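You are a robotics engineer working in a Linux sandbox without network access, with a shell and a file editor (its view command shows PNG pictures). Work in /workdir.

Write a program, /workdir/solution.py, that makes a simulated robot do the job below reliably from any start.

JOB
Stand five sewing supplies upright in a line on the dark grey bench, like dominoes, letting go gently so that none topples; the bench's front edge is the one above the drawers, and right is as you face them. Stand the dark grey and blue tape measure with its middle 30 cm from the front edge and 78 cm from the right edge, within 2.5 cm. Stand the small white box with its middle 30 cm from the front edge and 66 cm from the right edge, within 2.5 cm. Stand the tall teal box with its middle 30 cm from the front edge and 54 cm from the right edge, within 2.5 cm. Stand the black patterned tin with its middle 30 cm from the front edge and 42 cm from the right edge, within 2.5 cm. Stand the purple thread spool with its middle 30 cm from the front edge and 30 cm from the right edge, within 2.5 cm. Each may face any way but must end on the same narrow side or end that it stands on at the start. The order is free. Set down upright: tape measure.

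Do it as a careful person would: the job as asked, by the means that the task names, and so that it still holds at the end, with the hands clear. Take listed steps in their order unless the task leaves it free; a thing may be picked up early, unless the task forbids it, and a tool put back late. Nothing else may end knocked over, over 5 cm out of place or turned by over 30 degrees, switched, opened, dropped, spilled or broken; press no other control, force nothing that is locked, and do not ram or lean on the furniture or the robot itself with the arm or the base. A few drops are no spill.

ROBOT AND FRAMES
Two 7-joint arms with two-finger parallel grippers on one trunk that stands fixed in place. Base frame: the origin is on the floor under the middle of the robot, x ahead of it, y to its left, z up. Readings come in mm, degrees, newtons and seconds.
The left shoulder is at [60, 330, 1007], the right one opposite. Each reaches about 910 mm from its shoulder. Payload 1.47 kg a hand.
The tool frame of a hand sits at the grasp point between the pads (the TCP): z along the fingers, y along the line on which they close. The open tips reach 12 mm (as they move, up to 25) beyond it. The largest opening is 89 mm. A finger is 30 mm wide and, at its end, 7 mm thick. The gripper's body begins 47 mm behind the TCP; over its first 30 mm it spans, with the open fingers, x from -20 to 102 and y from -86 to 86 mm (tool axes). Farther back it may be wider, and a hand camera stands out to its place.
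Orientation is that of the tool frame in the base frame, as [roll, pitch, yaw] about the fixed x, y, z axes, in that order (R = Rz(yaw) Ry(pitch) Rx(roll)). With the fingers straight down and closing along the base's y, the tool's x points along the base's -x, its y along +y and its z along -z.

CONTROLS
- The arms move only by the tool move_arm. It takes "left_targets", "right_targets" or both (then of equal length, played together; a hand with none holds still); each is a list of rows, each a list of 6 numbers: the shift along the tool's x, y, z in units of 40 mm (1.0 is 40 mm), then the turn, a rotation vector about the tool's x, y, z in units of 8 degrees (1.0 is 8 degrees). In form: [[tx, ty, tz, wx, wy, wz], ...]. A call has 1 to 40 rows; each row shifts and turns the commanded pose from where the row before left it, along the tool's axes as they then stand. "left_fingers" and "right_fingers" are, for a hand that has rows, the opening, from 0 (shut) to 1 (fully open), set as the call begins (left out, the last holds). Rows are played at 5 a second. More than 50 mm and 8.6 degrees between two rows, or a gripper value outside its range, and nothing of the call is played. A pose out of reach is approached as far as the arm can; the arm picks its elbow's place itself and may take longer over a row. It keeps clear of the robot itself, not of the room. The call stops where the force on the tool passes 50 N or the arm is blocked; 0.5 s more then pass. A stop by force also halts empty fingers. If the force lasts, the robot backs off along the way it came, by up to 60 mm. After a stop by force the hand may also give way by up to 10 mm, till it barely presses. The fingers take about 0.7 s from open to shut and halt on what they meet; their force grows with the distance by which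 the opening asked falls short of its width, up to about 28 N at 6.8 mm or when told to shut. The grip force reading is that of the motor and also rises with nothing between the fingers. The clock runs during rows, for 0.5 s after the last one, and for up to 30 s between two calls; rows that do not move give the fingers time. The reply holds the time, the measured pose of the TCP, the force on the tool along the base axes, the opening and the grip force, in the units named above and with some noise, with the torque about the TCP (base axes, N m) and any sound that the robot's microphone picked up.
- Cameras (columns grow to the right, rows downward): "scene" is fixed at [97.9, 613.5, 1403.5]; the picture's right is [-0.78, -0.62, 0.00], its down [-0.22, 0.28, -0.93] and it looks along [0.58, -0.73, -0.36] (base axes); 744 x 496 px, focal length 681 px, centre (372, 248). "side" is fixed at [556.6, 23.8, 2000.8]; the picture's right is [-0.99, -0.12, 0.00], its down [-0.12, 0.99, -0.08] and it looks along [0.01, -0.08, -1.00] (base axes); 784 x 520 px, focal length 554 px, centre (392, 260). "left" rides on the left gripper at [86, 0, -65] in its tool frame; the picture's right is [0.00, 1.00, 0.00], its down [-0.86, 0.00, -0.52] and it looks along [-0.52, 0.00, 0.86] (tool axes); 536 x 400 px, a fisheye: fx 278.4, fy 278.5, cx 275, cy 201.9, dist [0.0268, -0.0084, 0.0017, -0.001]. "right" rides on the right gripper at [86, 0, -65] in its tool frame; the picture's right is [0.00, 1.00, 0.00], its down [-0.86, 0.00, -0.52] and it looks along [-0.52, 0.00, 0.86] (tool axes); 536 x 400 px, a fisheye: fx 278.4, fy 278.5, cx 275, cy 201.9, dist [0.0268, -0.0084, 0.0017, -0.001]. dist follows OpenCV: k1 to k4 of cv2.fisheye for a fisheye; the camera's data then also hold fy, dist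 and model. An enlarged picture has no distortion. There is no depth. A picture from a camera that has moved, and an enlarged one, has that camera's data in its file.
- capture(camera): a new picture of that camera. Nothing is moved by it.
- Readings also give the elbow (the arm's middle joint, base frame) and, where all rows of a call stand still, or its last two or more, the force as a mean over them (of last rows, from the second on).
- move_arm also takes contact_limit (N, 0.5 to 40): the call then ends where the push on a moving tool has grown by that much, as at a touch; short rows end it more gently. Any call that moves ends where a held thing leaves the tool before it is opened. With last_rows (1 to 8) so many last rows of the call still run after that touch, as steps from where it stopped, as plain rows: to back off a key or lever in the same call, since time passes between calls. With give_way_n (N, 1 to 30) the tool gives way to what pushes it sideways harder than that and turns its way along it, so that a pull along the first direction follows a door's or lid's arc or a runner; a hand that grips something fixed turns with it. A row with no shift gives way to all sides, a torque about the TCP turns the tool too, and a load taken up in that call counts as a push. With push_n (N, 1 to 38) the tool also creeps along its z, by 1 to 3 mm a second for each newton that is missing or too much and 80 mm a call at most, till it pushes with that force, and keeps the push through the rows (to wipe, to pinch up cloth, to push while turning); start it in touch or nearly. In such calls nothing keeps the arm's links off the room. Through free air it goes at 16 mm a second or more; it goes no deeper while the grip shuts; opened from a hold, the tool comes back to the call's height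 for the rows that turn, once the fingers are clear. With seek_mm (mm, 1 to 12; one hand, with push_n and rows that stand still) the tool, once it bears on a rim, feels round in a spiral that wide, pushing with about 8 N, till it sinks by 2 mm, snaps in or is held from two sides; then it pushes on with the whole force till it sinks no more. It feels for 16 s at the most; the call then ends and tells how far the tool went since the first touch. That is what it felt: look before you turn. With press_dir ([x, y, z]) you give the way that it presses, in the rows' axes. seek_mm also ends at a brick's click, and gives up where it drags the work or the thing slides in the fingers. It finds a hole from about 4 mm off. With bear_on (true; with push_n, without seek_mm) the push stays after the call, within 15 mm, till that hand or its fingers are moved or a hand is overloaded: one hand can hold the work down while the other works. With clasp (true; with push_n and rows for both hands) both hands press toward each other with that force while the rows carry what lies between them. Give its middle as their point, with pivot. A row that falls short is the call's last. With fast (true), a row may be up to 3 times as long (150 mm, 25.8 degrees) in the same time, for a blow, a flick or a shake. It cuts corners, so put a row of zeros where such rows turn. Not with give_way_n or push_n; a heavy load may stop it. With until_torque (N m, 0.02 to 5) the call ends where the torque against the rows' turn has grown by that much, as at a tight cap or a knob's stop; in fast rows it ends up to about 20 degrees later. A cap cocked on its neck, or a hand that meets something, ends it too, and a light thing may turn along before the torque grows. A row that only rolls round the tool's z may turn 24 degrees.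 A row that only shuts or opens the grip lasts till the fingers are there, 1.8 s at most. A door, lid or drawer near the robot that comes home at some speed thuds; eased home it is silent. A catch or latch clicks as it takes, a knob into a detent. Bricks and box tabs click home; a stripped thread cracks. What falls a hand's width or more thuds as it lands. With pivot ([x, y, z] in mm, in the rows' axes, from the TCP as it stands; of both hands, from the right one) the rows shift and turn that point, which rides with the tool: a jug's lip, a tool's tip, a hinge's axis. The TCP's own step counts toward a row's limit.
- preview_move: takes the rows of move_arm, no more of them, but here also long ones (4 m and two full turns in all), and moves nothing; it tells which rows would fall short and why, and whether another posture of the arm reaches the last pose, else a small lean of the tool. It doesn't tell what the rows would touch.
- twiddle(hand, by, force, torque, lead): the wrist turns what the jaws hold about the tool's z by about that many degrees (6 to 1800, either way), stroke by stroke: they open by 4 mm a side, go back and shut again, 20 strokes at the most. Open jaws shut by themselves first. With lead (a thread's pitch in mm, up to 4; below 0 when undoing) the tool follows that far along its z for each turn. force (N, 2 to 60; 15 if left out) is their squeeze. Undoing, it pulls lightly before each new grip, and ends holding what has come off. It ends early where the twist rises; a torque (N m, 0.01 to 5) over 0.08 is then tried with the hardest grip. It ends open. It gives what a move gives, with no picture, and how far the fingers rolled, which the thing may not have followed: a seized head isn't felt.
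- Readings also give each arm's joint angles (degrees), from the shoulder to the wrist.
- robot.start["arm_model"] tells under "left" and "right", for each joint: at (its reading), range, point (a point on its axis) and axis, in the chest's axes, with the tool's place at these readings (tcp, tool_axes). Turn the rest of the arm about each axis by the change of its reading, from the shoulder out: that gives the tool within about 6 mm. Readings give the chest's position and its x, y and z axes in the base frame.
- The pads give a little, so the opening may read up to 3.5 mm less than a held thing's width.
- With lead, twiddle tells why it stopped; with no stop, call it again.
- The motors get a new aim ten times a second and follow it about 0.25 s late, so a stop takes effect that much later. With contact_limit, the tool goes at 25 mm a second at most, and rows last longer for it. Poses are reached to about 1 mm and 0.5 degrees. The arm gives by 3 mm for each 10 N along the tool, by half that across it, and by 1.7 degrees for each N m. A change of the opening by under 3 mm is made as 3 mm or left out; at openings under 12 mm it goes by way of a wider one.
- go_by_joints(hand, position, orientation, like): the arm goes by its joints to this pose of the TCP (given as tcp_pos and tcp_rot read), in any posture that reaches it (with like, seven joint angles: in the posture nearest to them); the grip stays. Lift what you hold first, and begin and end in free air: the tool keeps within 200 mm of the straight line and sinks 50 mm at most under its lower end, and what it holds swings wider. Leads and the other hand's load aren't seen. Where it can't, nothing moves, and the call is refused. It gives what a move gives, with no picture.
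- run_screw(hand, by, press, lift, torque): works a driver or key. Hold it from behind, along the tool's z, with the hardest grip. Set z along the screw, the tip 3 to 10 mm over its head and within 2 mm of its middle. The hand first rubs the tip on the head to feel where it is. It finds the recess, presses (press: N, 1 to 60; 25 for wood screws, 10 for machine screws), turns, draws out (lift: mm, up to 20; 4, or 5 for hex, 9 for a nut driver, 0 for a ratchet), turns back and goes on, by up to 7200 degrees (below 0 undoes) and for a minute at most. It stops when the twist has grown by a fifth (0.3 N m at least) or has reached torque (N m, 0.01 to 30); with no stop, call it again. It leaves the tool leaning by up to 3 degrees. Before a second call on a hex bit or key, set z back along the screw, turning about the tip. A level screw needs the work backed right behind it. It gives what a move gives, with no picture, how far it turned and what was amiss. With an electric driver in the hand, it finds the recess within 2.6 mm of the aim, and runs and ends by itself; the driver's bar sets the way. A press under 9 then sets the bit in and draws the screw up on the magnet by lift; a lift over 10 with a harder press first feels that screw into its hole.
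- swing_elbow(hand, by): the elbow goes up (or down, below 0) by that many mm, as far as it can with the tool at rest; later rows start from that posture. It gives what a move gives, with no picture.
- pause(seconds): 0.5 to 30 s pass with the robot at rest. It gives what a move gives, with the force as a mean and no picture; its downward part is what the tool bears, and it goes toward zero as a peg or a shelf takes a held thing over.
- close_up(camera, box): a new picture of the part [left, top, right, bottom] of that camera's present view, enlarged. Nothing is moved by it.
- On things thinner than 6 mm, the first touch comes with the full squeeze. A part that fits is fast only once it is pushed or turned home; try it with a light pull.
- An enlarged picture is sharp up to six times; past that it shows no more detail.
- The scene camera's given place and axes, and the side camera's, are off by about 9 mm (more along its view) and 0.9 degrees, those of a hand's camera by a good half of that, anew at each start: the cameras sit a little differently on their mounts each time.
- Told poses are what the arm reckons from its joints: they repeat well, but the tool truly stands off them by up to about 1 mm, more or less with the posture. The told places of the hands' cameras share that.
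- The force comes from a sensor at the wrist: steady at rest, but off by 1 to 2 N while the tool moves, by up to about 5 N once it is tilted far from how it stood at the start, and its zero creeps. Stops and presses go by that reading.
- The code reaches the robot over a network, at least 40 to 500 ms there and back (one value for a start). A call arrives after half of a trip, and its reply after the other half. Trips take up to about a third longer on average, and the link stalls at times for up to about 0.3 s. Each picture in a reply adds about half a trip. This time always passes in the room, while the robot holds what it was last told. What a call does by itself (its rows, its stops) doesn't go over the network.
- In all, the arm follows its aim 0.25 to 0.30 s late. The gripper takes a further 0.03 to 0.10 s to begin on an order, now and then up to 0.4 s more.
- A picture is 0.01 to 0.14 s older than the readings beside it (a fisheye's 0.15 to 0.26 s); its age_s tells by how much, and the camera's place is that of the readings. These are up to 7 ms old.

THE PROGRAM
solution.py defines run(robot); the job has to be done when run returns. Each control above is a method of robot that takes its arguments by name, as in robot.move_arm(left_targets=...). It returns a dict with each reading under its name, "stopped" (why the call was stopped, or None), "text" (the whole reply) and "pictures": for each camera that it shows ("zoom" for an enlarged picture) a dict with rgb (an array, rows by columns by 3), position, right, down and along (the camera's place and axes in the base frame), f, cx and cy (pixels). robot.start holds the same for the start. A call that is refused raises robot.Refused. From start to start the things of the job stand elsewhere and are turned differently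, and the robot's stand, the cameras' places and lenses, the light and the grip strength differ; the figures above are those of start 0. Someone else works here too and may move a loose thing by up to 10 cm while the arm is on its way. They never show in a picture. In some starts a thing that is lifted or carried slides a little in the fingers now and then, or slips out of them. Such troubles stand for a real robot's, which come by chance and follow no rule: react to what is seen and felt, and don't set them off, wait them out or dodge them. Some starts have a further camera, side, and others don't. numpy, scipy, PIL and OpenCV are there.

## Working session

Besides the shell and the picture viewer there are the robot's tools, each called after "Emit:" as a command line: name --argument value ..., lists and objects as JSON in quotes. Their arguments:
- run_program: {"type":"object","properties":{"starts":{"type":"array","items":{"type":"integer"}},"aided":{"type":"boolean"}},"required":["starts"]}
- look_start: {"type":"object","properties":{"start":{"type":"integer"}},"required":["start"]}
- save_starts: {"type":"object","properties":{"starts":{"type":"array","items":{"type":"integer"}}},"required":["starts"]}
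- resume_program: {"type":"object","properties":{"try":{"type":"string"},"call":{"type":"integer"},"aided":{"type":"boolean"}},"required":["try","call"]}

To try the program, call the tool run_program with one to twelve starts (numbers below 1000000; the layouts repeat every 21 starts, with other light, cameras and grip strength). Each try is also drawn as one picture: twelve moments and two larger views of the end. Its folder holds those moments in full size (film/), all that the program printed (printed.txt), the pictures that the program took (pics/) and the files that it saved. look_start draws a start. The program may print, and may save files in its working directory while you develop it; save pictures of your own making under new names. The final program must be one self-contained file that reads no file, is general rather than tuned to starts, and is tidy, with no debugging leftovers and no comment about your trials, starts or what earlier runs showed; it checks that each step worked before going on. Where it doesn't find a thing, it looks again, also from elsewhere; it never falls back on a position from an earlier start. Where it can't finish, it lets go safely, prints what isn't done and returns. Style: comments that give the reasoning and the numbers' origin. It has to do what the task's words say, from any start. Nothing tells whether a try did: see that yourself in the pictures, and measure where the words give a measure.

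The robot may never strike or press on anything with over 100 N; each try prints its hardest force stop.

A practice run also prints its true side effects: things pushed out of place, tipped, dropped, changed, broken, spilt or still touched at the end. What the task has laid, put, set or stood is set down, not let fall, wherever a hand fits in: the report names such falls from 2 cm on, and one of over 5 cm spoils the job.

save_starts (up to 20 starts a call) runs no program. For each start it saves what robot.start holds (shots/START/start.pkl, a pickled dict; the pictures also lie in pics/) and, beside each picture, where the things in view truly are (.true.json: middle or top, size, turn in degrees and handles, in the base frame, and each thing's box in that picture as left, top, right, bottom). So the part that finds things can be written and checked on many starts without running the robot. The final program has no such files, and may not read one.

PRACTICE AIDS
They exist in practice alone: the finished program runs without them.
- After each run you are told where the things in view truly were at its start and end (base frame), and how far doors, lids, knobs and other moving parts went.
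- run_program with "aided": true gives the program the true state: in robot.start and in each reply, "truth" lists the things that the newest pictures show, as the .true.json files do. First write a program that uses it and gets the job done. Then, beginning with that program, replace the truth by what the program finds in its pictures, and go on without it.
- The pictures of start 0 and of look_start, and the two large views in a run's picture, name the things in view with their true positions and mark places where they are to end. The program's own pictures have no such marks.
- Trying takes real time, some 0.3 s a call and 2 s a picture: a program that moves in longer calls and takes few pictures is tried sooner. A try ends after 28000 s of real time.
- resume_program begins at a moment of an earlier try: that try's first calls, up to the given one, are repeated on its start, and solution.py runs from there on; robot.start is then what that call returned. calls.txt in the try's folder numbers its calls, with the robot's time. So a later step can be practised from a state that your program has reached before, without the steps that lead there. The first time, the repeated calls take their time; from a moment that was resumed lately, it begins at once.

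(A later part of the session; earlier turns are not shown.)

```bash
cd /workdir && ls && wc -l src/* && cat build.sh && cat src/p0_doc.py src/p1_geometry.py src/p2a_views.py
```

```text
__pycache__
_all.py
brief.sh
build.sh
cal.pkl
data.py
grip.py
lib.py
mont.py
o1.txt
o2.txt
o3.txt
pics
runs
shots
solution.py
src
start0
stats.py
summ.py
sup.pkl
t1.py
t_cal.py
t_chk.py
t_crop.py
t_edge.py
t_fore.py
t_joints.py
t_look.py
t_mc.py
t_plan.py
t_show.py
t_sup.py
t_sup2.py
t_vis.py
truth.py
v1_dev.py
viz
   93 src/aided_job.py
   61 src/dev_tail.py
    9 src/p0_doc.py
  205 src/p1_geometry.py
  165 src/p2a_views.py
  332 src/p2b_vision.py
  250 src/p3_planning.py
  128 src/p4_motion.py
  138 src/p4b_knowledge.py
  234 src/p5_job.py
 1615 total
#!/bin/bash
# build.sh dev|final
cd /workdir; export LC_ALL=C
cat src/p[0-5]*.py > solution.py
[ "$1" = dev ] && cat src/dev_tail.py >> solution.py
python -m py_compile solution.py && wc -l solution.py
"""Stand five sewing supplies upright in a line on the bench.

The bench's edges and the supplies are found by fitting their known shapes to
pictures from several sides. Then one supply after another is gripped across
its thickness, carried just above the bench, lowered till the bench bears it
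and let go. Fresh pictures are compared with what is known before each grip and
after each release, and the plan is made anew whenever something has changed.
"""

import itertools
from dataclasses import dataclass, replace
from functools import lru_cache

import cv2
import numpy as np
from scipy.ndimage import gaussian_filter
from scipy.spatial.transform import Rotation

# Lengths are in mm, angles in degrees and forces in N, in the base frame. On
# the bench, u is the distance from the front edge and v that from the right.

HANDS = ("left", "right")
UP = np.array([0.0, 0.0, 1.0])

TAPE, WHITE, TEAL = "tape measure", "white box", "teal box"
TIN, SPOOL = "black tin", "thread spool"

# The places that the job names.
GOAL_U = 300.0
GOAL_V = {TAPE: 780.0, WHITE: 660.0, TEAL: 540.0, TIN: 420.0, SPOOL: 300.0}

# The supplies' own measures as they stand: length, thickness, height. Only
# the thickness fits between the fingers, but for the round spool.
SIZE = {TAPE: (72, 32, 67), WHITE: (90, 50, 50), TEAL: (115, 60, 135),
        TIN: (150, 60, 110), SPOOL: (28, 28, 43)}
TALLEST = max(size[2] for size in SIZE.values())


# ---------------------------------------------------------------- geometry

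def wrap(angle, period=360.0):
    """The equivalent angle that is nearest to zero."""
    return (angle + period / 2) % period - period / 2


def unit(vectors):
    return vectors / np.maximum(np.linalg.norm(vectors, axis=-1, keepdims=True), 1e-9)


def bearing(vector):
    return np.degrees(np.arctan2(vector[..., 1], vector[..., 0]))


def yaw_axes(yaw):
    c, s = np.cos(np.radians(yaw)), np.sin(np.radians(yaw))
    return np.array([[c, -s, 0.0], [s, c, 0.0], [0.0, 0.0, 1.0]])


def grid(*values):
    """All combinations of the values, one to a row."""
    return np.array(list(itertools.product(*values)), float)


@dataclass(frozen=True)
class Bench:
    """The front right corner of the top, and the direction of u."""
    x: float
    y: float
    z: float
    yaw: float

    def point(self, u, v, height=0.0):
        local = np.stack(np.broadcast_arrays(u, v, height), axis=-1)
        return local @ yaw_axes(self.yaw).T + [self.x, self.y, self.z]

    def local(self, points):
        return (points - np.array([self.x, self.y, self.z])) @ yaw_axes(self.yaw)

    def goal(self, name):
        return self.point(GOAL_U, GOAL_V[name])


@dataclass(frozen=True)
class Thing:
    """A standing supply: the middle of its foot and the way its length runs."""
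    name: str
    x: float
    y: float
    z: float
    yaw: float

    @property
    def foot(self):
        return np.array([self.x, self.y, self.z])

    @property
    def size(self):
        return np.array(SIZE[self.name], float)

    @property
    def centre(self):
        return self.foot + UP * self.size[2] / 2

    def distance(self, points):
        """How far the points are from its bounding shape; below 0 inside."""
        local = np.abs((points - self.centre) @ yaw_axes(self.yaw))
        if self.name == SPOOL:
            local[..., 0], local[..., 1] = np.hypot(local[..., 0], local[..., 1]), 0.0
        over = local - self.size / 2
        return np.linalg.norm(np.maximum(over, 0), axis=-1) + np.minimum(over.max(axis=-1), 0)

    def offset(self, other):
        """How far another pose of it is off, as it matters to the fingers.

        That is the sideways shift of its ends; a shift lengthwise counts half.
        """
        along, aside, _ = np.abs((other.foot - self.foot) @ yaw_axes(self.yaw))
        if self.name == SPOOL:
            return np.hypot(along, aside)
        swing = abs(np.sin(np.radians(other.yaw - self.yaw))) * self.size[0] / 2
        return max(along / 2, aside + swing)


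# --------------------------------------------------------- the robot's shape
# A hand's pose is [x, y, z, heading, lean]. The fingers always close level.
# The heading is the side on which the hand's camera sits, and the fingers lean
# that way from straight down, so that the camera rises as the hand leans.

SHOULDER = {"left": np.array([60.0, 330.0, 1007.0]), "right": np.array([60.0, -330.0, 1007.0])}
FULL_OPENING = 89.0

# From arm_model: the two long links, and the wrist joint, which lies 247 mm
# behind the TCP and 76 mm off the tool's axis.
UPPER_ARM, FOREARM, WRIST_BACK, WRIST_ASIDE = 297.7, 351.2, 247.0, 76.0


def tool_axes(poses):
    """The tool's x, y and z as the columns of a matrix, for each pose."""
    heading, lean = np.radians(poses[..., 3]), np.radians(poses[..., 4:5])
    ahead = np.stack([np.cos(heading), np.sin(heading), 0 * heading], axis=-1)
    x = ahead * np.cos(lean) + UP * np.sin(lean)
    z = ahead * np.sin(lean) - UP * np.cos(lean)
    return np.stack([x, np.cross(z, x), z], axis=-1)


def wrist_place(hand, tcp, fingers):
    """The wrist joint, swung round the tool's axis toward the shoulder."""
    hub = tcp - WRIST_BACK * fingers
    back = SHOULDER[hand] - hub
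    return hub + WRIST_ASIDE * unit(back - fingers * np.sum(back * fingers, -1, keepdims=True))


def stretch(hand, poses):
    """The distance from shoulder to wrist at each pose."""
    wrist = wrist_place(hand, poses[..., :3], tool_axes(poses)[..., 2])
    return np.linalg.norm(wrist - SHOULDER[hand], axis=-1)


def elbow_place(hand, wrist):
    """The elbow, taken to be above the line from shoulder to wrist."""
    line = wrist - SHOULDER[hand]
    span = np.linalg.norm(line, axis=-1, keepdims=True)
    cos = np.clip((UPPER_ARM**2 + span**2 - FOREARM**2) / (2 * UPPER_ARM * span), -1, 1)
    along = line / span
    above = unit(UP - along * along[..., 2:])
    return SHOULDER[hand] + UPPER_ARM * (cos * along + np.sqrt(1 - cos**2) * above)


@lru_cache(maxsize=None)
def hand_balls(opening):
    """The hand as balls [x, y, z, radius] in the tool frame, fingers first.

    The measures are the data sheet's, filled in from the gripper's outline.
    The fingers swing on links, so their tips come forward as they shut.
    """
    tip, knuckle_y, knuckle_z = (np.interp(opening, [0, 36, 53, 71, 89], values) for values in (
        [25, 25, 23, 19.5, 12], [52, 69, 75, 82, 88], [-42, -50, -56, -62, -72]))
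    pad = opening / 2
    finger = np.vstack([
        grid([-12.5, -4, 4, 12.5], [pad + 3.5], [tip - 3.5, tip - 10], [3.5]),
        grid([-9, 0, 9], [pad + 7], tip - np.array([17, 25, 33]), [7]),
        grid([-6, 6], [pad + 9], [tip - 45], [9]),
        np.linspace([0, pad + 16, tip - 50, 10], [0, knuckle_y - 7, knuckle_z, 8], 4),
        np.linspace([0, knuckle_y - 14, knuckle_z - 5, 8], [0, 50, -85, 8], 2)])
    body = np.vstack([
        grid([-16, 0, 16], np.linspace(-42, 42, 7), [-54], [9]),
        grid([0], [-27, 0, 27], [-72], [28]),
        grid([0], [-21, 0, 21], [-100], [33]),
        grid([0], [-12, 12], [-128], [38]),
        grid([0], [0], [-160, -195, -230, -265], [46]),
        grid([-47], [-8, 8], [-92, -104, -116], [13]),             # the box on its back
        np.linspace([45, 0, -122, 9], [75, 0, -100, 9], 3),        # the camera's stalk
        [[92, 0, -84, 21]]])                                       # the camera
    return np.vstack([finger, finger * [1, -1, 1, 1], body])


def arm_balls(hand, poses, opening):
    """Centres (pose, ball, xyz) and radii of the hand, wrist and forearm."""
    axes, balls = tool_axes(poses), hand_balls(round(opening))
    centres = poses[:, None, :3] + balls[:, :3] @ axes.transpose(0, 2, 1)
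    wrist = wrist_place(hand, poses[:, :3], axes[..., 2])
    forearm = np.linspace(wrist, elbow_place(hand, wrist), 6, axis=1)
    return np.concatenate([centres, forearm], axis=1), np.r_[balls[:, 3], [62] * 6]


def interpolate(way, step, turn):
    """Poses along the waypoints, at most step mm and turn degrees apart."""
    poses = [np.asarray(way[0], float)[None]]
    for a, b in itertools.pairwise(np.asarray(way, float)):
        count = max(np.linalg.norm((b - a)[:3]) / step, np.linalg.norm((b - a)[3:]) / turn, 1)
        poses.append(np.linspace(a, b, int(np.ceil(count)) + 1)[1:])
    return np.vstack(poses)


# ------------------------------------------------------------------ pictures

def measured_axes(readings, hand):
    return Rotation.from_euler("xyz", readings[f"{hand}_tcp_rot"], degrees=True).as_matrix()


def robot_balls(readings):
    """Both arms, as the readings have them, as balls [x, y, z, radius]."""
    balls = []
    for hand in HANDS:
        tcp, axes = np.array(readings[f"{hand}_tcp_pos"]), measured_axes(readings, hand)
        local = hand_balls(round(readings[f"{hand}_width"]))
        balls.append(np.column_stack([tcp + local[:, :3] @ axes.T, local[:, 3]]))
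        joints = [SHOULDER[hand] - 260 * UP, SHOULDER[hand], readings[f"{hand}_elbow"],
                  wrist_place(hand, tcp, axes[:, 2])]
        # The links bend away from the lines between the joints, hence 85 mm.
        balls += [np.column_stack([np.linspace(a, b, 8), [85] * 8])
                  for a, b in itertools.pairwise(joints)]
    return np.vstack(balls)


def ramp(values, zero, one):
    return np.clip((values - zero) / (one - zero), 0, 1)


def sample(image, pixels):
    """The image's values at [column, row] places, interpolated."""
    flat = np.clip(pixels, -1e4, 1e4).astype(np.float32).reshape(-1, 2)
    padded = np.pad(flat, ((0, -len(flat) % 1024 or 1024), (0, 0))).reshape(-1, 1024, 2)
    values = cv2.remap(image, padded, None, cv2.INTER_LINEAR, borderMode=cv2.BORDER_REPLICATE)
    return values.reshape(-1, *image.shape[2:])[:len(flat)].reshape(pixels.shape[:-1] + image.shape[2:])


class View:
    """A picture with its camera's geometry and what the robot hides of it.

    mounts holds, for each camera, how it truly sits against its told place:
    a shift (mm) and a turn (degrees) in its own axes. All views share it.
    """

    def __init__(self, camera, picture, readings, mounts, bench_points=None):
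        self.camera, self.picture, self.mounts = camera, picture, mounts
        self.told_axes = np.array([picture["right"], picture["down"], picture["along"]], float)
        self.rgb = cv2.GaussianBlur(picture["rgb"].astype(np.float32), (0, 0), 0.7)
        self.free_depth = self.draw_robot(readings)
        self.balance(bench_points)

    def balance(self, bench_points):
        """Sort the pixels into colours, each with a share from 0 to 1.

        Light and cameras vary, so all is judged against the bench's own grey,
        in logarithms of ratios. The limits lie between the things' colours:
        green over red is about 1.0 for teal, 0.2 for blue and -0.4 for purple;
        blue over green 0.1, 0.4 and 0.6, and -0.2 for the floor; white is
        brighter by 1.0.
        """
        logs = np.log(self.rgb + 6)
        grey = np.median(logs[::8, ::8]) * np.ones(3)
        if bench_points is not None:
            seen = sample(logs, self.project(bench_points[self.sees(bench_points)]))
            seen = seen[np.ptp(seen, axis=1) < 0.35]
            if len(seen) >= 30:
                grey = np.median(seen, axis=0)
        self.tone = (logs - grey).astype(np.float32)
        red, green, blue = cv2.split(self.tone)
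        light, greenish, bluish = (red + green + blue) / 3, green - red, blue - green
        teal = ramp(greenish, 0.25, 0.55) * ramp(bluish, 0.35, 0.22)
        white = (ramp(light, 0.3, 0.6) * ramp(np.abs(greenish), 0.25, 0.15)
                 * ramp(np.abs(bluish + 0.04), 0.2, 0.12))
        purple = ramp(bluish, 0.15, 0.35) * ramp(greenish, -0.05, -0.18)
        self.colour = {
            "teal": teal, "white": white, "purple": purple, "spool": np.maximum(white, purple),
            "lit": white, "pale": ramp(light, -0.4, 0.0) * ramp(bluish, 0.25, 0.15) * (1 - teal),
            "blue": ramp(bluish, 0.14, 0.28) * ramp(greenish, -0.08, 0.04) * (1 - teal),
            "dark": ramp(light, 0.9, 0.6) * ramp(bluish, -0.2, -0.12) * (1 - teal),
            "bench": (ramp(bluish, -0.15, -0.07) * ramp(np.abs(greenish), 0.14, 0.07)
                      * ramp(np.abs(light + 0.05), 0.6, 0.35))}

    @property
    def eye(self):
        return self.picture["position"] + self.mounts[self.camera][:3] @ self.told_axes

    def project(self, points, mount=None):
        """Pixel places of points in the base frame."""
        mount = self.mounts[self.camera] if mount is None else mount
        local = (points - self.picture["position"]) @ self.told_axes.T - mount[:3]
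        local = local @ cv2.Rodrigues(np.radians(mount[3:]))[0]
        if self.picture.get("model") == "fisheye":
            aside = np.maximum(np.hypot(local[..., 0], local[..., 1]), 1e-6)
            angle = np.minimum(np.arctan2(aside, local[..., 2]), 1.6)
            scale = angle * np.polyval([*self.picture["dist"][::-1], 1], angle**2) / aside
        else:
            scale = 1 / np.maximum(local[..., 2], 1e-3)
        focal = [self.picture["f"], self.picture.get("fy", self.picture["f"])]
        # The centre is told from the picture's corner, half a pixel off the first pixel's middle.
        return local[..., :2] * scale[..., None] * focal + [self.picture["cx"] - 0.5,
                                                            self.picture["cy"] - 0.5]

    def draw_robot(self, readings):
        """For each pixel, how far the view is free of the robot; 0 where blind."""
        depth = np.full(self.rgb.shape[:2], np.inf, np.float32)
        balls = robot_balls(readings)
        rays = balls[:, :3] - self.eye
        distances = np.linalg.norm(rays, axis=1)
        # The margin covers the camera's told place being off by a degree.
        radii = balls[:, 3] + 2 + 0.015 * distances
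        if self.camera not in HANDS and (distances - radii).min() < 60:
            return np.zeros_like(depth)
        in_sight = (distances > radii + 15) & (rays @ self.told_axes[2] > 0.1 * distances)
        turns = np.linspace(0, 2 * np.pi, 12, endpoint=False)[:, None]
        for index in sorted(np.flatnonzero(in_sight), key=lambda i: -distances[i]):
            a, b = across(rays[index])
            rim = balls[index, :3] + radii[index] * (np.cos(turns) * a + np.sin(turns) * b)
            cv2.fillConvexPoly(depth, np.clip(self.project(rim), -3e3, 3e3).astype(np.int32),
                               float(distances[index]))
        rows, columns = np.indices(depth.shape)
        if self.picture.get("model") == "fisheye":
            # Its image circle ends about 62 degrees off the axis.
            off_axis = np.hypot(columns - self.picture["cx"], rows - self.picture["cy"])
            depth[off_axis > 1.05 * self.picture["f"]] = 0
        depth[:3] = depth[-3:] = depth[:, :3] = depth[:, -3:] = 0
        return depth

    def sees(self, points, things=()):
        """Which points are in the picture, behind neither the robot nor the things."""
        pixels = np.clip(np.round(self.project(points)), 0, np.array(self.rgb.shape[1::-1]) - 1)
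        pixels, rays = pixels.astype(int), points - self.eye
        seen = self.free_depth[pixels[..., 1], pixels[..., 0]] > np.linalg.norm(rays, axis=-1)
        for thing in things:
            seen &= ~crosses(self.eye, rays, thing)
        return seen


def across(direction):
    """Two unit vectors at right angles to the direction and to each other."""
    along = unit(direction)
    first = unit(np.cross(along, np.eye(3)[np.argmin(np.abs(along))]))
    return first, np.cross(along, first)


def crosses(eye, rays, thing):
    """Which rays from the eye pass through the thing's box, grown by 2 mm."""
    axes = yaw_axes(thing.yaw)
    start, half = (eye - thing.centre) @ axes, thing.size / 2 + 2
    steps = rays @ axes + 1e-9
    one, other = (-half - start) / steps, (half - start) / steps
    enter, leave = np.minimum(one, other).max(axis=-1), np.maximum(one, other).min(axis=-1)
    return (enter < leave) & (enter < 1) & (leave > 0)


def outline(corners, eye, count):
    """Points round a convex shape's outline as seen from the eye, and their way on."""
    rays = corners - eye
    along = unit(rays.mean(axis=0))
    flat = rays @ np.array(across(along)).T / np.maximum(rays @ along, 1)[:, None]
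    ring = cv2.convexHull(flat.astype(np.float32), returnPoints=False)[:, 0]
    ring = np.r_[ring, ring[0]]
    done = np.r_[0, np.cumsum(np.linalg.norm(np.diff(unit(rays[ring]), axis=0), axis=1))]
    marks = (np.arange(count) + 0.5) * done[-1] / count
    side = np.searchsorted(done, marks) - 1
    start, run = corners[ring[side]], np.diff(corners[ring], axis=0)[side]
    share = (marks - done[side]) / np.diff(done)[side]
    return start + share[:, None] * run, unit(run)
```

```bash
cd /workdir && cat src/p2b_vision.py
```

```text
# ------------------------------------------------- fitting shapes to pictures

def rounded_box(name, radius):
    """Corner points of the thing's box with its edges rounded."""
    size = np.array(SIZE[name], float)
    bulge = radius * unit(grid([0, 1, 2], [0, 1, 2], [0, 1, 2])[1:])
    signs = grid([-1, 1], [-1, 1], [-1, 1])[:, None]
    return (signs * (size / 2 - radius + bulge)).reshape(-1, 3) + UP * size[2] / 2


def circles(*layers):
    """Points on level circles, each given as (radius, height)."""
    turns = np.linspace(0, 2 * np.pi, 24, endpoint=False)
    return np.vstack([np.column_stack([radius * np.cos(turns), radius * np.sin(turns),
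                                       np.full(len(turns), height)]) for radius, height in layers])


WHITE_BOX = rounded_box(WHITE, 1.5)
TAPE_PROFILE = [(36, 0), (35.5, 25), (34, 37), (31, 49), (26, 57), (18, 63), (9, 66), (0, 67)]
TAPE_CASE = np.array([(end * x, side * 15.5, z) for x, z in TAPE_PROFILE
                      for end in (-1, 1) for side in (-1, 1)], float)
TAPE_DISC = circles((27, 16), (25, 19))[:, [0, 2, 1]] + 33 * UP

# How each thing looks, as convex parts: (colour, corner points about its foot,
# side). A part with a side of 1 or -1 shows only from that flank.
PARTS = {
    TEAL: [("teal", rounded_box(TEAL, 2.5), 0)],
    WHITE: [("lit", WHITE_BOX[WHITE_BOX[:, 2] > 25], 0), ("pale", WHITE_BOX, 0)],
    SPOOL: [("lit", circles((13.7, 39), (13.7, 43)), 0),
            ("spool", circles((13.5, 0), (13.5, 43)), 0)],
    TAPE: [("dark", TAPE_CASE, 0), ("blue", TAPE_DISC, 1), ("blue", TAPE_DISC * [1, -1, 1], -1)],
    TIN: [("dark", rounded_box(TIN, 9.0), 0)],
}

# What lies round a part may be of these colours too; any edge then counts.
SHARED_COLOURS = ("dark", "pale", "lit")

# How far each camera's told place and axes may be off (mm, degrees), by the
# data sheet; the picture's right, its down and along the view.
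FIXED_MOUNT_SPREAD = np.array([6, 6, 10, 0.7, 0.7, 0.7])
HAND_MOUNT_SPREAD = 0.55 * FIXED_MOUNT_SPREAD


def placed(model, local):
    return local @ yaw_axes(model.yaw).T + [model.x, model.y, model.z]


def model_edges(model, view):
    """(colour, points, way on, way in) of the model's outlines, about its origin."""
    eye = (view.eye - [model.x, model.y, model.z]) @ yaw_axes(model.yaw)
    if isinstance(model, Bench):
        # An edge is the top's outline only to a camera that is over the top.
        for axis, length in ((0, 1000), (1, 550)):
            if eye[axis] > 10:
                inward, onward = np.eye(3)[axis], np.eye(3)[1 - axis]
                points = np.arange(15, length, 12)[:, None] * onward
                yield "bench", points, onward, inward
        return
    for colour, corners, side in PARTS[model.name]:
        if side == 0 or side * eye[1] > -8:
            points, onward = outline(corners, eye, 48 if np.ptp(corners) > 80 else 24)
            inward = corners.mean(axis=0) - points
            # Seen edge on, the case hides the inner half of a disc.
            shown = (side * inward[:, 1] <= 0) | (side * eye[1] > 20)
            yield colour, points[shown], onward[shown], inward[shown]


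@dataclass
class Edges:
    """Points of one outline in one view, and the picture's edges found for them."""
    view: View
    local: np.ndarray
    normals: np.ndarray
    found: np.ndarray
    strength: np.ndarray
    mm_per_pixel: np.ndarray
    share_seen: float


def find_edges(model, view, others, reach):
    """Search up to reach mm across each outline for the part's edge."""
    for colour, local, onward, inward in model_edges(model, view):
        points = placed(model, local)
        pixels, on, inner = view.project(np.stack(
            [points, placed(model, local + onward), placed(model, local + 0.02 * inward)]))
        seen = view.sees(points, others)
        if seen.sum() < 4:
            continue
        along = unit(on - pixels)[seen]
        normals = along[:, ::-1] * [1, -1]
        normals *= np.sign(np.sum(normals * (pixels - inner)[seen], axis=1, keepdims=True))
        scale = np.linalg.norm(points[seen] - view.eye, axis=1) / view.picture["f"]
        span = np.maximum(reach / scale, 1.5)
        steps = np.arange(-int(span.max()) - 3, int(span.max()) + 4)
        line = pixels[seen, None] + steps[:, None] * normals[:, None]
        # Three lines side by side even out the grain.
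        tone = sample(view.tone, line + np.array([-2, 0, 2])[:, None, None, None] * along[:, None])
        tone = tone.mean(axis=0)
        if colour != "dark":
            # A blurred edge is steepest in its middle only on a plain scale.
            tone = np.exp(tone)
        change = np.linalg.norm(tone[:, 3:-1] - tone[:, 1:-3], axis=2)
        share = sample(view.colour[colour], line)
        inside, outside = np.maximum(share[:, :-4], share[:, 1:-3]), share[:, 4:]
        gate = inside if colour in SHARED_COLOURS else inside * (1 - outside)
        # 0.3 is a plain edge; the bench's mottling stays under 0.06.
        strength = ramp(change, 0.05, 0.3) * gate
        offsets = steps[2:-2]
        merit = (strength * (1 + 0.1 * np.minimum(change, 2))
                 * np.maximum(1 - 0.5 * (offsets / span[:, None]) ** 2, 0)
                 * (np.abs(offsets) <= span[:, None] + 0.5))
        rows, best = np.arange(len(merit)), np.clip(merit.argmax(axis=1), 1, len(offsets) - 2)
        before, at, after = (change[rows, best + k] for k in (-1, 0, 1))
        peak = np.clip((after - before) / np.maximum(2 * (2 * at - before - after), 1e-3), -1, 1)
        found = pixels[seen] + (offsets[best] + peak)[:, None] * normals
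        yield Edges(view, local[seen], normals, found, strength[rows, best], scale, seen.mean())


def fit(models, views, reaches, obstacles=(), free_level=False, free_mounts=(), hold=False):
    """Move the models till their outlines lie on the pictures' edges.

    Each round searches less far. On request the height of the bench, which
    all models share, and the mounts of some cameras are fitted as well, or,
    with hold, the mounts alone.
    """
    models, cameras = list(models), list(free_mounts)
    level = 3 * len(models)
    for reach in reaches:
        # A weak pull to the present pose settles what no edge tells.
        hessian = np.diag(np.r_[np.full(level, 1e6 if hold else 0.02),
                                0.002 if free_level else 1e6, np.zeros(6 * len(cameras))])
        gradient = np.zeros(len(hessian))
        for k, camera in enumerate(cameras):
            slots = level + 1 + 6 * k + np.arange(6)
            stiffness = (HAND_MOUNT_SPREAD if camera in HANDS else FIXED_MOUNT_SPREAD) ** -2.0
            hessian[slots, slots] += stiffness
            gradient[slots] += stiffness * views[0].mounts[camera]
        for (k, model), view in itertools.product(enumerate(models), views):
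            others = [other for other in (*models, *obstacles) if isinstance(other, Thing)
                      and (isinstance(model, Bench) or other.name != model.name)]
            for edges in find_edges(model, view, others, reach):
                points = placed(model, edges.local)
                spin = np.cross(UP, points - [model.x, model.y, model.z]) * np.radians(1)
                pixels = list(view.project(np.stack(
                    [points, points + [1, 0, 0], points + [0, 1, 0], points + spin, points + UP])))
                slots = [3 * k, 3 * k + 1, 3 * k + 2, level]
                if view.camera in cameras:
                    pixels += [view.project(points, view.mounts[view.camera] + step)
                               for step in np.eye(6)]
                    slots += list(level + 1 + 6 * cameras.index(view.camera) + np.arange(6))
                misses = np.sum((np.array(pixels) - edges.found) * edges.normals, axis=2)
                miss, slopes = misses[0], misses[1:] - misses[0]
                # Misses far beyond this round's reach are other edges. Points
                # of one outline share their errors, so each counts a fifth.
                tolerance = np.maximum(0.4 * reach / edges.mm_per_pixel, 0.8)
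                weights = 0.2 * edges.strength / (1 + (miss / tolerance) ** 2)
                hessian[np.ix_(slots, slots)] += (slopes * weights) @ slopes.T
                gradient[slots] += slopes @ (weights * miss)
        step = -np.linalg.solve(hessian, gradient)
        models = [replace(model, x=model.x + dx, y=model.y + dy, yaw=model.yaw + turn,
                          z=model.z + step[level])
                  for model, (dx, dy, turn) in zip(models, step[:level].reshape(-1, 3))]
        for k, camera in enumerate(cameras):
            views[0].mounts[camera] = views[0].mounts[camera] + step[level + 1 + 6 * k:][:6]
    return models


def support(model, views, others):
    """The share of the model's outline that lies on edges, and how many outlines show."""
    total = amount = 0.0
    for view in views:
        for edges in find_edges(model, view, others, 1.5):
            # A view from afar, in which the thing is small, tells less.
            weight = edges.share_seen * min(1.2 / np.mean(edges.mm_per_pixel), 1.0)
            total += weight * np.mean(np.minimum(2 * edges.strength, 1))
            amount += weight
    return total / max(amount, 1e-6), amount


# ------------------------------------------------------------------ searching

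# Supplies are looked for within these bounds of u and v, on maps of 2 mm cells.
SEARCH_AREA = np.array([[-20.0, -20.0], [520.0, 960.0]])
CELL = 2.0


def map_points(bench, area, height, cell=CELL):
    """The points (u, v, xyz) of a level map over a part of the bench."""
    u, v = (np.arange(low, high, cell) for low, high in area.T)
    return bench.point(u[:, None], v[None, :], height)


def peaks(scores, count, radius):
    """The cells of the highest scores, at least radius cells apart."""
    scores, cells = scores.copy(), []
    while len(cells) < count and scores.max() > 0:
        row, column = np.unravel_index(scores.argmax(), scores.shape)
        cells.append((row, column))
        cv2.circle(scores, (int(column), int(row)), int(radius), 0, -1)
    return cells


def colour_guesses(name, views, bench, area):
    """Rough poses at which patches of the thing's colour and size gather.

    On a map at the thing's middle height, it lies at the same place from
    every camera, and flat things and far ones do not.
    """
    colour, least, most = {TEAL: ("teal", 1500, 60000), WHITE: ("white", 800, 16000),
                           SPOOL: ("spool", 250, 4000), TAPE: ("blue", 40, 5000)}[name]
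    points = map_points(bench, area, SIZE[name][2] * 0.6)
    votes = np.zeros(points.shape[:2], np.float32)
    for view in views:
        pixels, seen = view.project(points), view.sees(points)
        patch = ((sample(view.colour[colour], pixels) > 0.5) & seen).astype(np.uint8)
        _, labels, stats, _ = cv2.connectedComponentsWithStats(patch)
        sizes = stats[:, cv2.CC_STAT_AREA] * CELL**2
        votes += patch * ((sizes > least) & (sizes < most))[labels]
        if name == SPOOL:
            votes += 2 * sample(view.colour["purple"], pixels) * seen
    votes = cv2.GaussianBlur(votes, (0, 0), SIZE[name][0] / 4 / CELL)
    cells = [cell for cell in peaks(votes, 3, 60 / CELL) if votes[cell] > 0.1 * votes.max()]
    yaws = [0] if name == SPOOL else range(0, 180, 30)
    return [Thing(name, *points[cell][:2], bench.z, bench.yaw + yaw)
            for cell in cells for yaw in yaws]


def tin_guesses(views, bench, area, others):
    """Rough poses at which edges form the rim of the tin's top.

    The tin has the bench's colour. But on a map at its top's height, that rim
    lies at the same place from every camera. Edges are summed by their doubled
    angle, so that light-to-dark and dark-to-light count alike and noise cancels.
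    """
    length, thickness, height = SIZE[TIN]
    points = map_points(bench, area + [[-80], [80]], height - 4)
    rims = np.zeros(points.shape[:2], np.complex64)
    for view in views:
        light = sample(view.tone.mean(axis=2), view.project(points))
        slope = cv2.Sobel(light, -1, 0, 1) / 4 + 1j * cv2.Sobel(light, -1, 1, 0) / 4
        seen = cv2.erode(view.sees(points, others).astype(np.uint8), np.ones((5, 5)))
        rims += seen * ramp(np.abs(slope), 0.03, 0.2) * np.exp(2j * np.angle(slope))
    offsets = CELL * grid(range(-45, 46), range(-45, 46), [0]).reshape(91, 91, 3)
    yaws, scores = np.arange(0, 180, 5), []
    for yaw in yaws:
        over = np.abs(offsets @ yaw_axes(yaw))[..., :2] - [length / 2 - 3, thickness / 2 - 3]
        # The ends are short, but they alone fix its place lengthwise.
        rim = np.exp(-(over.max(axis=2) / 4) ** 2) * np.where(over[..., 0] > over[..., 1], 1.5, -1)
        aligned = (rims * np.exp(-2j * np.radians(yaw))).real.astype(np.float32)
        scores.append(cv2.filter2D(aligned, -1, rim, borderType=cv2.BORDER_CONSTANT))
    margin = int(80 / CELL)
    scores, points = np.array(scores)[:, margin:-margin, margin:-margin], points[margin:, margin:]
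    return [Thing(TIN, *points[cell][:2], bench.z, bench.yaw + yaws[scores[:, *cell].argmax()])
            for cell in peaks(scores.max(axis=0), 6, 14 / CELL)]


def search(name, views, bench, others, area, last=None):
    """The pose that the pictures bear out best, in the area or at the last; or None."""
    guesses = (tin_guesses(views, bench, area, others) if name == TIN
               else colour_guesses(name, views, bench, area))
    best, best_merit = None, 0.0
    for guess in guesses + ([last] if last else []):
        reaches = (7, 5, 3) if name == TIN or guess is last else (24, 18, 12, 8, 5, 3)
        thing, = fit([guess], best_views(guess, views, others), reaches, others)
        share, amount = support(thing, views, others)
        merit = (share - 0.35) * np.sqrt(amount)
        if merit > best_merit and not overlaps(thing, others):
            best, best_merit = thing, merit
    return best and fit([best], views, (4, 3, 2, 2), others)[0]


def best_views(thing, views, others, count=4):
    """The few views that show the most of the thing from nearest."""
    points = placed(thing, grid([-0.5, 0, 0.5], [-0.5, 0.5], [0.1, 1]) * thing.size)
    worth = [view.sees(points, others).mean() * view.picture["f"]
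             / np.linalg.norm(view.eye - thing.centre) for view in views]
    return [views[k] for k in np.argsort(worth)[::-1][:count] if worth[k] > 0]


def overlaps(thing, others):
    """Whether the thing would stand well inside one of the others."""
    spine = placed(thing, grid([-0.3, 0, 0.3], [0], [0.3]) * thing.size)
    return any(other.distance(spine).min() < 0 for other in others)


def find_teal_box(views):
    """The teal box with the height of its foot, before the bench is known."""
    steps = [np.arange(low, high, 20) for low, high in ((100, 1200), (-1000, 1000), (700, 1300))]
    points = np.stack(np.meshgrid(*steps, indexing="ij"), axis=-1).astype(float)
    votes = sum(view.sees(points) * (sample(view.colour["teal"], view.project(points)) - 0.4)
                for view in views)
    centre = points.reshape(-1, 3)[gaussian_filter(votes, 1.3).argmax()]
    near = [view for view in views if view.camera in HANDS]
    boxes = [fit([Thing(TEAL, *centre[:2], centre[2] - SIZE[TEAL][2] / 2, yaw)], near,
                 (45, 35, 25, 18, 12, 8, 6, 5), free_level=True)[0] for yaw in range(0, 180, 30)]
    return max(boxes, key=lambda box: support(box, near, [])[0])


def find_bench(views, box):
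    """The bench round the box: where the bench's grey ends in front and to the right.

    The front edge is the one that the robot stands before, at the drawers.
    """
    cell, area = 6.0, np.array([[-560.0, -1000.0], [400.0, 400.0]])
    points = map_points(Bench(box.x, box.y, box.z, 0), np.array([[-1100, -1100], [1100, 1100]]),
                        0, cell)
    grey, looks = np.zeros((2, *points.shape[:2]), np.float32)
    for view in views:
        seen = view.sees(points, [box])
        grey += seen * (sample(view.colour["bench"], view.project(points)) - 0.5)
        looks += seen
    grey /= looks + 0.5

    def step(strips):
        """The strongest rise over 48 mm to either side, and its index."""
        rise = np.convolve(strips, np.r_[np.ones(8), -np.ones(8)], "valid")
        return rise.max(), rise.argmax() + 7.5

    best, best_score = None, -np.inf
    for yaw in np.arange(-80, 80.1, 1.0):
        frame = Bench(box.x, box.y, box.z, yaw)
        cells = (map_points(frame, area, 0, cell) - points[0, 0])[..., 1::-1] / cell
        turned = sample(grey, cells)
        box_row, box_column = (-area[0] / cell).astype(int)
        front, row = step(turned[:box_row + 4, box_column - 70:].sum(axis=1))
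        right, column = step(turned[int(row) + 2:int(row) + 70, :box_column - 10].sum(axis=0))
        bench = Bench(*frame.point(*(area[0] + cell * np.array([row, column]))), yaw)
        if front + right > best_score and bench.local(np.zeros(3))[0] < 0:
            best, best_score = bench, front + right
    return best
```

```bash
cd /workdir && cat src/p3_planning.py src/p4_motion.py
```

```text
# ------------------------------------------------------------------ planning

# The arm is straight at 649 mm from shoulder to wrist; near that it is slow
# and inexact. Under 230 mm it folds onto itself.
MAX_STRETCH, EASY_STRETCH, MIN_STRETCH = 641.0, 620.0, 230.0
# The last joint turns 175 degrees either way from the arm's own direction.
MAX_TWIST = 150.0
# At this height of the TCP the whole hand passes 20 mm over the tallest thing,
# wherever someone may have put that meanwhile.
TRAVEL_HEIGHT = TALLEST + 50.0
# Things are carried this low wherever there is a lane, so that one that slips
# out lands on its foot.
CARRY_HEIGHT = 14.0
# Least and comfortable gap to anything that is not to be touched.
MIN_GAP, EASY_GAP = 3.0, 16.0
# Left of and behind this part of the bench (u, v) lie other people's tools.
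WORK_AREA = np.array([[50.0, 50.0], [370.0, 850.0]])


@dataclass
class Visit:
    """A way down to a thing's place and, backward, up from it."""
    cost: float
    high: np.ndarray
    low: np.ndarray
    pose: np.ndarray
    opening: float


@dataclass
class Move:
    """One thing's whole trip, from its pick to its place."""
    cost: float
    name: str
    hand: str
    pick: Visit
    place: Visit
    carry: list = None


def untwisted(hand, point, heading):
    """The heading, counted the short way round from the arm's direction."""
    direction = bearing(np.asarray(point)[:3] - SHOULDER[hand])
    return direction + wrap(heading - direction)


def reach_cost(hand, poses):
    """How hard the worst of the poses is on the arm; inf if out of reach."""
    span = stretch(hand, poses)
    twist = np.abs(poses[:, 3] - bearing(poses[:, :3] - SHOULDER[hand])).max()
    if span.max() > MAX_STRETCH or span.min() < MIN_STRETCH or twist > MAX_TWIST:
        return np.inf
    return (0.4 * max(span.max() - EASY_STRETCH, 0) + 0.1 * max(330 - span.min(), 0)
            + 0.3 * max(twist - 100, 0))


def within_reach(hand, pose):
    """The pose, drawn level toward the shoulder till it is easily reached."""
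    inward = unit((SHOULDER[hand] - pose[:3]) * [1, 1, 0])
    poses = pose + np.arange(0, 600, 10)[:, None] * np.r_[inward, 0, 0]
    return poses[np.argmin(np.maximum(stretch(hand, poses), EASY_STRETCH))]


def gap_cost(gap):
    return np.inf if gap < MIN_GAP else 0.4 * max(EASY_GAP - gap, 0) ** 2


def least_gap(centres, radii, things):
    return min([(thing.distance(centres) - radii).min() for thing in things], default=np.inf)


@lru_cache(maxsize=None)
def grips(name, lean):
    """Ways to hold a thing, as (cost, TCP's shift toward the hand, its height).

    The first is as deep as bench and palm allow. It is over the middle, where
    the weight does not turn the thing in the pads, unless a shift gains much
    depth. The second is higher, for when neighbours crowd the fingers.
    """
    thing = Thing(name, 0.0, 0.0, 0.0, 0.0)
    length, thickness, top = SIZE[name]
    balls = hand_balls(thickness)
    is_palm = balls[:, 2] < -45
    deepest = []
    for shift in np.arange(0, length / 4, 5):
        for height in np.arange(top / 2, top + 10):
            pose = np.array([-shift, 0, height, 0, lean])
            centres = pose[:3] + balls[:, :3] @ tool_axes(pose).T
            if ((centres[:, 2] - balls[:, 3]).min() >= 5
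                    and least_gap(centres[is_palm], balls[is_palm, 3], [thing]) >= 7):
                deepest.append((max(22 - (top - height), 0) + 0.5 * shift, shift, height))
                break
    cost, shift, height = min(deepest)
    higher = [(cost + 20, shift, height + 12)] if top - height >= 16 else []
    return [(cost, shift, height)] + higher


def best_visit(hand, thing, lean, grip, others, slacks):
    """The best way down to a thing, with the hand headed along its length.

    The hand may come in along its fingers or more steeply, and the fingers
    may stand off the thing by any of the slacks.
    """
    _, shift, height = grip
    ahead = yaw_axes(thing.yaw)[:, 0]
    pose = np.r_[thing.foot - shift * ahead + height * UP,
                 untwisted(hand, thing.foot, thing.yaw), lean]
    best = None
    if np.isinf(reach_cost(hand, pose[None])):
        return best
    for slant in (1.0, 0.5, 0.0):
        way_up = UP - ahead * np.tan(np.radians(slant * lean))
        # At the low hover the finger tips, 30 mm under the TCP, are 10 mm over it.
        low, high = (pose + np.r_[way_up * (level - height), 0, 0]
                     for level in (thing.size[2] + 40, TRAVEL_HEIGHT))
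        high = within_reach(hand, high)
        poses = interpolate([high, low, pose], 15, 10)
        for slack in slacks:
            cost = reach_cost(hand, poses) + 2 * (1 - slant) + 3 * (slacks[0] - slack)
            if cost >= (best.cost if best else np.inf):
                break
            opening = min(thing.size[1] + 2 * slack, FULL_OPENING)
            cost += gap_cost(least_gap(*arm_balls(hand, poses, opening), others))
            if cost < (best.cost if best else np.inf):
                best = Visit(cost, high, low, pose, opening)
    return best


def way_out(hand, pose, thing):
    """Back along the fingers, which sweeps nothing between or beside them, then up."""
    fingers = tool_axes(pose)[:, 2]
    rise = max(thing.z + thing.size[2] + 40 - pose[2], 0)
    low = pose + np.r_[fingers * rise / fingers[2], 0, 0]
    return [low, within_reach(hand, np.r_[low[:2], max(low[2], thing.z + TRAVEL_HEIGHT), low[3:]])]


def sole(name, shift, height, poses):
    """Points (pose, point, xyz) on the foot of a thing that the hand holds."""
    length, thickness, _ = SIZE[name]
    points = grid(np.linspace(-length / 2, length / 2, 2 + length // 15) + shift,
                  np.linspace(-thickness / 2, thickness / 2, 2 + thickness // 15), [-height])
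    if name == SPOOL:
        points[:, :2] = unit(points[:, :2]) * length / 2
    return np.array([pose[:3] + points @ yaw_axes(pose[3]).T for pose in poses])


def plan_carry(move, grip, bench, others):
    """The cost and the waypoints of the best way to carry the thing.

    Straight ways are tried first, then ways round the others by a waypoint
    or two. Only where no lane is free does the thing go over them.
    """
    start, end = move.pick.pose, move.place.pose
    thickness = SIZE[move.name][1]

    def way_cost(way, limit):
        length = np.linalg.norm(np.diff(np.array(way)[:, :3], axis=0), axis=1).sum()
        poses = interpolate(way, 15, 8)
        cost = 0.02 * length + reach_cost(move.hand, poses)
        if cost < limit:
            gap = least_gap(sole(move.name, *grip[1:], poses), 0.0, others)
            if cost + gap_cost(gap) < limit:
                gap = min(gap, least_gap(*arm_balls(move.hand, poses, thickness), others))
            cost += gap_cost(gap)
        return cost

    ends_cost = way_cost([start, start], np.inf), way_cost([end, end], np.inf)
    if np.isinf(max(ends_cost)):
        return np.inf, None
    least = max(ends_cost) + 0.02 * np.linalg.norm((end - start)[:3])
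    random = np.random.default_rng(0)
    best = (np.inf, None)
    for lift in CARRY_HEIGHT + np.array([0, *sorted({thing.size[2] for thing in others})]):
        risk = 0.0 if lift == CARRY_HEIGHT else 60 + 0.3 * lift
        first, last = (pose + np.r_[UP * lift, 0, 0] for pose in (start, end))
        for attempt in range(120 if lift == CARRY_HEIGHT else 15):
            if best[0] < least + risk + 3:
                return best
            vias = []
            for share in np.sort(random.uniform(0, 1, min(attempt, 1 + attempt % 2))):
                via = first + share * (last - first)
                spot = bench.local(via[:3])
                spot[:2] = np.clip(spot[:2] + random.normal(0, 30 + attempt, 2), *WORK_AREA)
                via[:3] = bench.point(*spot)
                via[3] = random.choice([first[3], via[3], last[3]])
                vias.append(via)
            way = [start, first, *vias, last, end]
            cost = risk + way_cost(way, best[0] - risk)
            if cost < best[0]:
                best = (cost, way)
    return best


def rough_moves(name, target, bench, things):
    """(move, grip) for each hand, lean and grip that picks and places it."""
    thing = things[name]
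    others = [other for other in things.values() if other.name != name]
    pick_turns = range(0, 360, 20) if name == SPOOL else (0, 180)
    moves = []
    for hand, lean in itertools.product(HANDS, range(0, 56, 5)):
        for grip in grips(name, lean):
            # Lengths are to run across the line, as those of dominoes do.
            place = None
            for turn in (0, -10, 10, -20, 20, -35, 35, -60, 60, -90, 90):
                if place and place.cost <= 0.5 * abs(turn):
                    break
                visit = best_visit(hand, Thing(name, *target, bench.yaw + turn), lean, grip,
                                   others, (7, 4))
                if visit and (not place or visit.cost + 0.5 * abs(turn) < place.cost):
                    place = replace(visit, cost=visit.cost + 0.5 * abs(turn))
            if not place:
                continue
            for turn in pick_turns:
                pick = best_visit(hand, replace(thing, yaw=thing.yaw + turn), lean, grip,
                                  others, (12, 8, 5))
                if pick:
                    # Near a lean of 25 the hand's camera looks straight down.
                    cost = (grip[0] + pick.cost + place.cost + 0.3 * abs(lean - 25)
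                            + 0.03 * abs(pick.pose[3] - place.pose[3]))
                    moves.append((Move(cost, name, hand, pick, place), grip))
    return moves


def plan_move(errands, bench, things, is_possible):
    """The best of all moves for the errands (name, target, extra cost), or None.

    Carrying only adds to a move's cost, so it is planned for the most
    promising ones alone. is_possible has the last word on each.
    """
    rough = [(replace(move, cost=move.cost + extra), grip) for name, target, extra in errands
             for move, grip in rough_moves(name, target, bench, things)]
    rough.sort(key=lambda entry: entry[0].cost)
    ready, tries = [], {}
    for move, grip in rough + [(None, None)]:
        ready.sort(key=lambda done: done.cost)
        while ready and (move is None or ready[0].cost <= move.cost + 8):
            best = ready.pop(0)
            if is_possible(best):
                return best
            tries[best.name, best.hand] -= 1
        if move is None or tries.get((move.name, move.hand), 0) >= 4:
            continue
        tries[move.name, move.hand] = tries.get((move.name, move.hand), 0) + 1
        others = [thing for thing in things.values() if thing.name != move.name]
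        cost, way = plan_carry(move, grip, bench, others)
        if way:
            ready.append(replace(move, cost=move.cost + cost, carry=way))
    return None


# -------------------------------------------------------------------- motion

class Trouble(Exception):
    """The job cannot be finished."""


def rows_between(poses, start_axes=None):
    """move_arm's rows from each pose to the next."""
    axes = tool_axes(poses)
    if start_axes is not None:
        axes[0] = start_axes
    shifts = np.einsum("nij,ni->nj", axes[:-1], np.diff(poses[:, :3], axis=0))
    turns = Rotation.from_matrix(axes[:-1].transpose(0, 2, 1) @ axes[1:]).as_rotvec(degrees=True)
    return np.hstack([shifts / 40, turns / 8]).tolist()


def eased(poses, step, turn):
    """Finely spaced poses, thinned to a pace that starts and ends softly."""
    change = np.diff(poses, axis=0)
    effort = np.maximum(np.linalg.norm(change[:, :3], axis=1) / step,
                        np.linalg.norm(change[:, 3:], axis=1) / turn)
    done = np.r_[0, np.cumsum(effort)]
    # A half cosine is at most pi / 2 times as fast as its mean.
    count = max(int(np.ceil(done[-1] * np.pi / 2)), 1)
    marks = done[-1] * (1 - np.cos(np.linspace(0, np.pi, count + 1))) / 2
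    return np.column_stack([np.interp(marks, done, column) for column in poses.T])


class Arms:
    """Both arms, with the poses they were last told and their newest readings."""

    def __init__(self, robot):
        self.robot = robot
        self.readings = robot.start
        self.pose, self.told_axes = {}, {}
        for hand in HANDS:
            self.adopt_reading(hand)

    def read(self, hand, what):
        return np.array(self.readings[f"{hand}_{what}"], float)

    def adopt_reading(self, hand):
        """Take the measured pose as the told one, as the robot does at a stop."""
        tcp, axes = self.read(hand, "tcp_pos"), measured_axes(self.readings, hand)
        heading = bearing(axes[:, 1]) + 90
        lean = np.degrees(np.arctan2(axes[2, 0], -axes[2, 2]))
        self.pose[hand] = np.r_[tcp, untwisted(hand, tcp, heading), lean]
        self.told_axes[hand] = axes

    def play(self, hand, poses, opening=None, **limits):
        """Run through the poses, one a row. False if the robot stopped short."""
        for first in range(0, len(poses) - 1, 40):
            part = poses[first:first + 41]
            call = {f"{hand}_targets": rows_between(part, self.told_axes[hand]), **limits}
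            if opening is not None:
                call[f"{hand}_fingers"] = float(np.clip(opening / FULL_OPENING, 0, 1))
            try:
                self.readings = self.robot.move_arm(**call)
            except self.robot.Refused:
                return False
            self.pose[hand], self.told_axes[hand] = part[-1], tool_axes(part[-1])
            if self.readings["stopped"] or "out of reach" in self.readings["text"]:
                self.adopt_reading(hand)
                return False
        return True

    def follow(self, hand, way, step, turn=7.5, opening=None, **limits):
        """Go through the waypoints at an even pace of step mm a row."""
        return self.play(hand, interpolate([self.pose[hand], *way], step, turn), opening, **limits)

    def glide(self, hand, way, step, turn, **limits):
        """Go through the waypoints with a soft start and end."""
        poses = eased(interpolate([self.pose[hand], *way], 2, 1), step, turn)
        return self.play(hand, poses, **limits)

    def set_fingers(self, hand, opening):
        """Open or shut with the arm at rest; 0.8 s cover the fingers' stroke."""
        self.follow(hand, [self.pose[hand]] * 4, 1, opening=opening)

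    def settle(self, hand):
        """Stand still for a row, and go on from the measured pose.

        A hand's picture is up to 0.26 s older than the readings beside it,
        and each stop by force shifts the told pose by about a millimetre.
        """
        self.follow(hand, [self.pose[hand]], 1)
        self.adopt_reading(hand)

    def take_posture(self, hand, angles):
        """Reach the present pose with the joints nearest to these angles, if possible."""
        try:
            self.readings = self.robot.go_by_joints(
                hand=hand, position=self.readings[f"{hand}_tcp_pos"],
                orientation=self.readings[f"{hand}_tcp_rot"], like=angles)
        except self.robot.Refused:
            return
        self.adopt_reading(hand)
        self.settle(hand)

    def can_follow(self, hand, way):
        """Whether the robot itself finds all of the way in reach."""
        for spacing in itertools.count(40, 20):
            poses = interpolate([self.pose[hand], *way], spacing, spacing / 3)
            if len(poses) <= 41:
                break
        try:
            reply = self.robot.preview_move(
                **{f"{hand}_targets": rows_between(poses, self.told_axes[hand])})
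        except self.robot.Refused:
            return False
        return "fall short" not in reply["text"]

    def airway(self, hand, goal):
        """Waypoints to a pose high over the bench, bent inward where out of reach."""
        start = self.pose[hand]
        way = []
        for pose in interpolate([start, goal], 120, 45)[1:-1]:
            # Keeping 400 mm from the shoulder keeps the hand off the robot.
            out = (pose[:3] - SHOULDER[hand]) * [1, 1, 0]
            push = unit(out) * max(400 - np.linalg.norm(out), 0)
            way.append(within_reach(hand, pose + np.r_[push, 0, 0]))
        return way + [goal]

    def travel(self, hand, goal, opening=None):
        """Move through the free air over the things."""
        return self.follow(hand, self.airway(hand, goal), 35, opening=opening)
```

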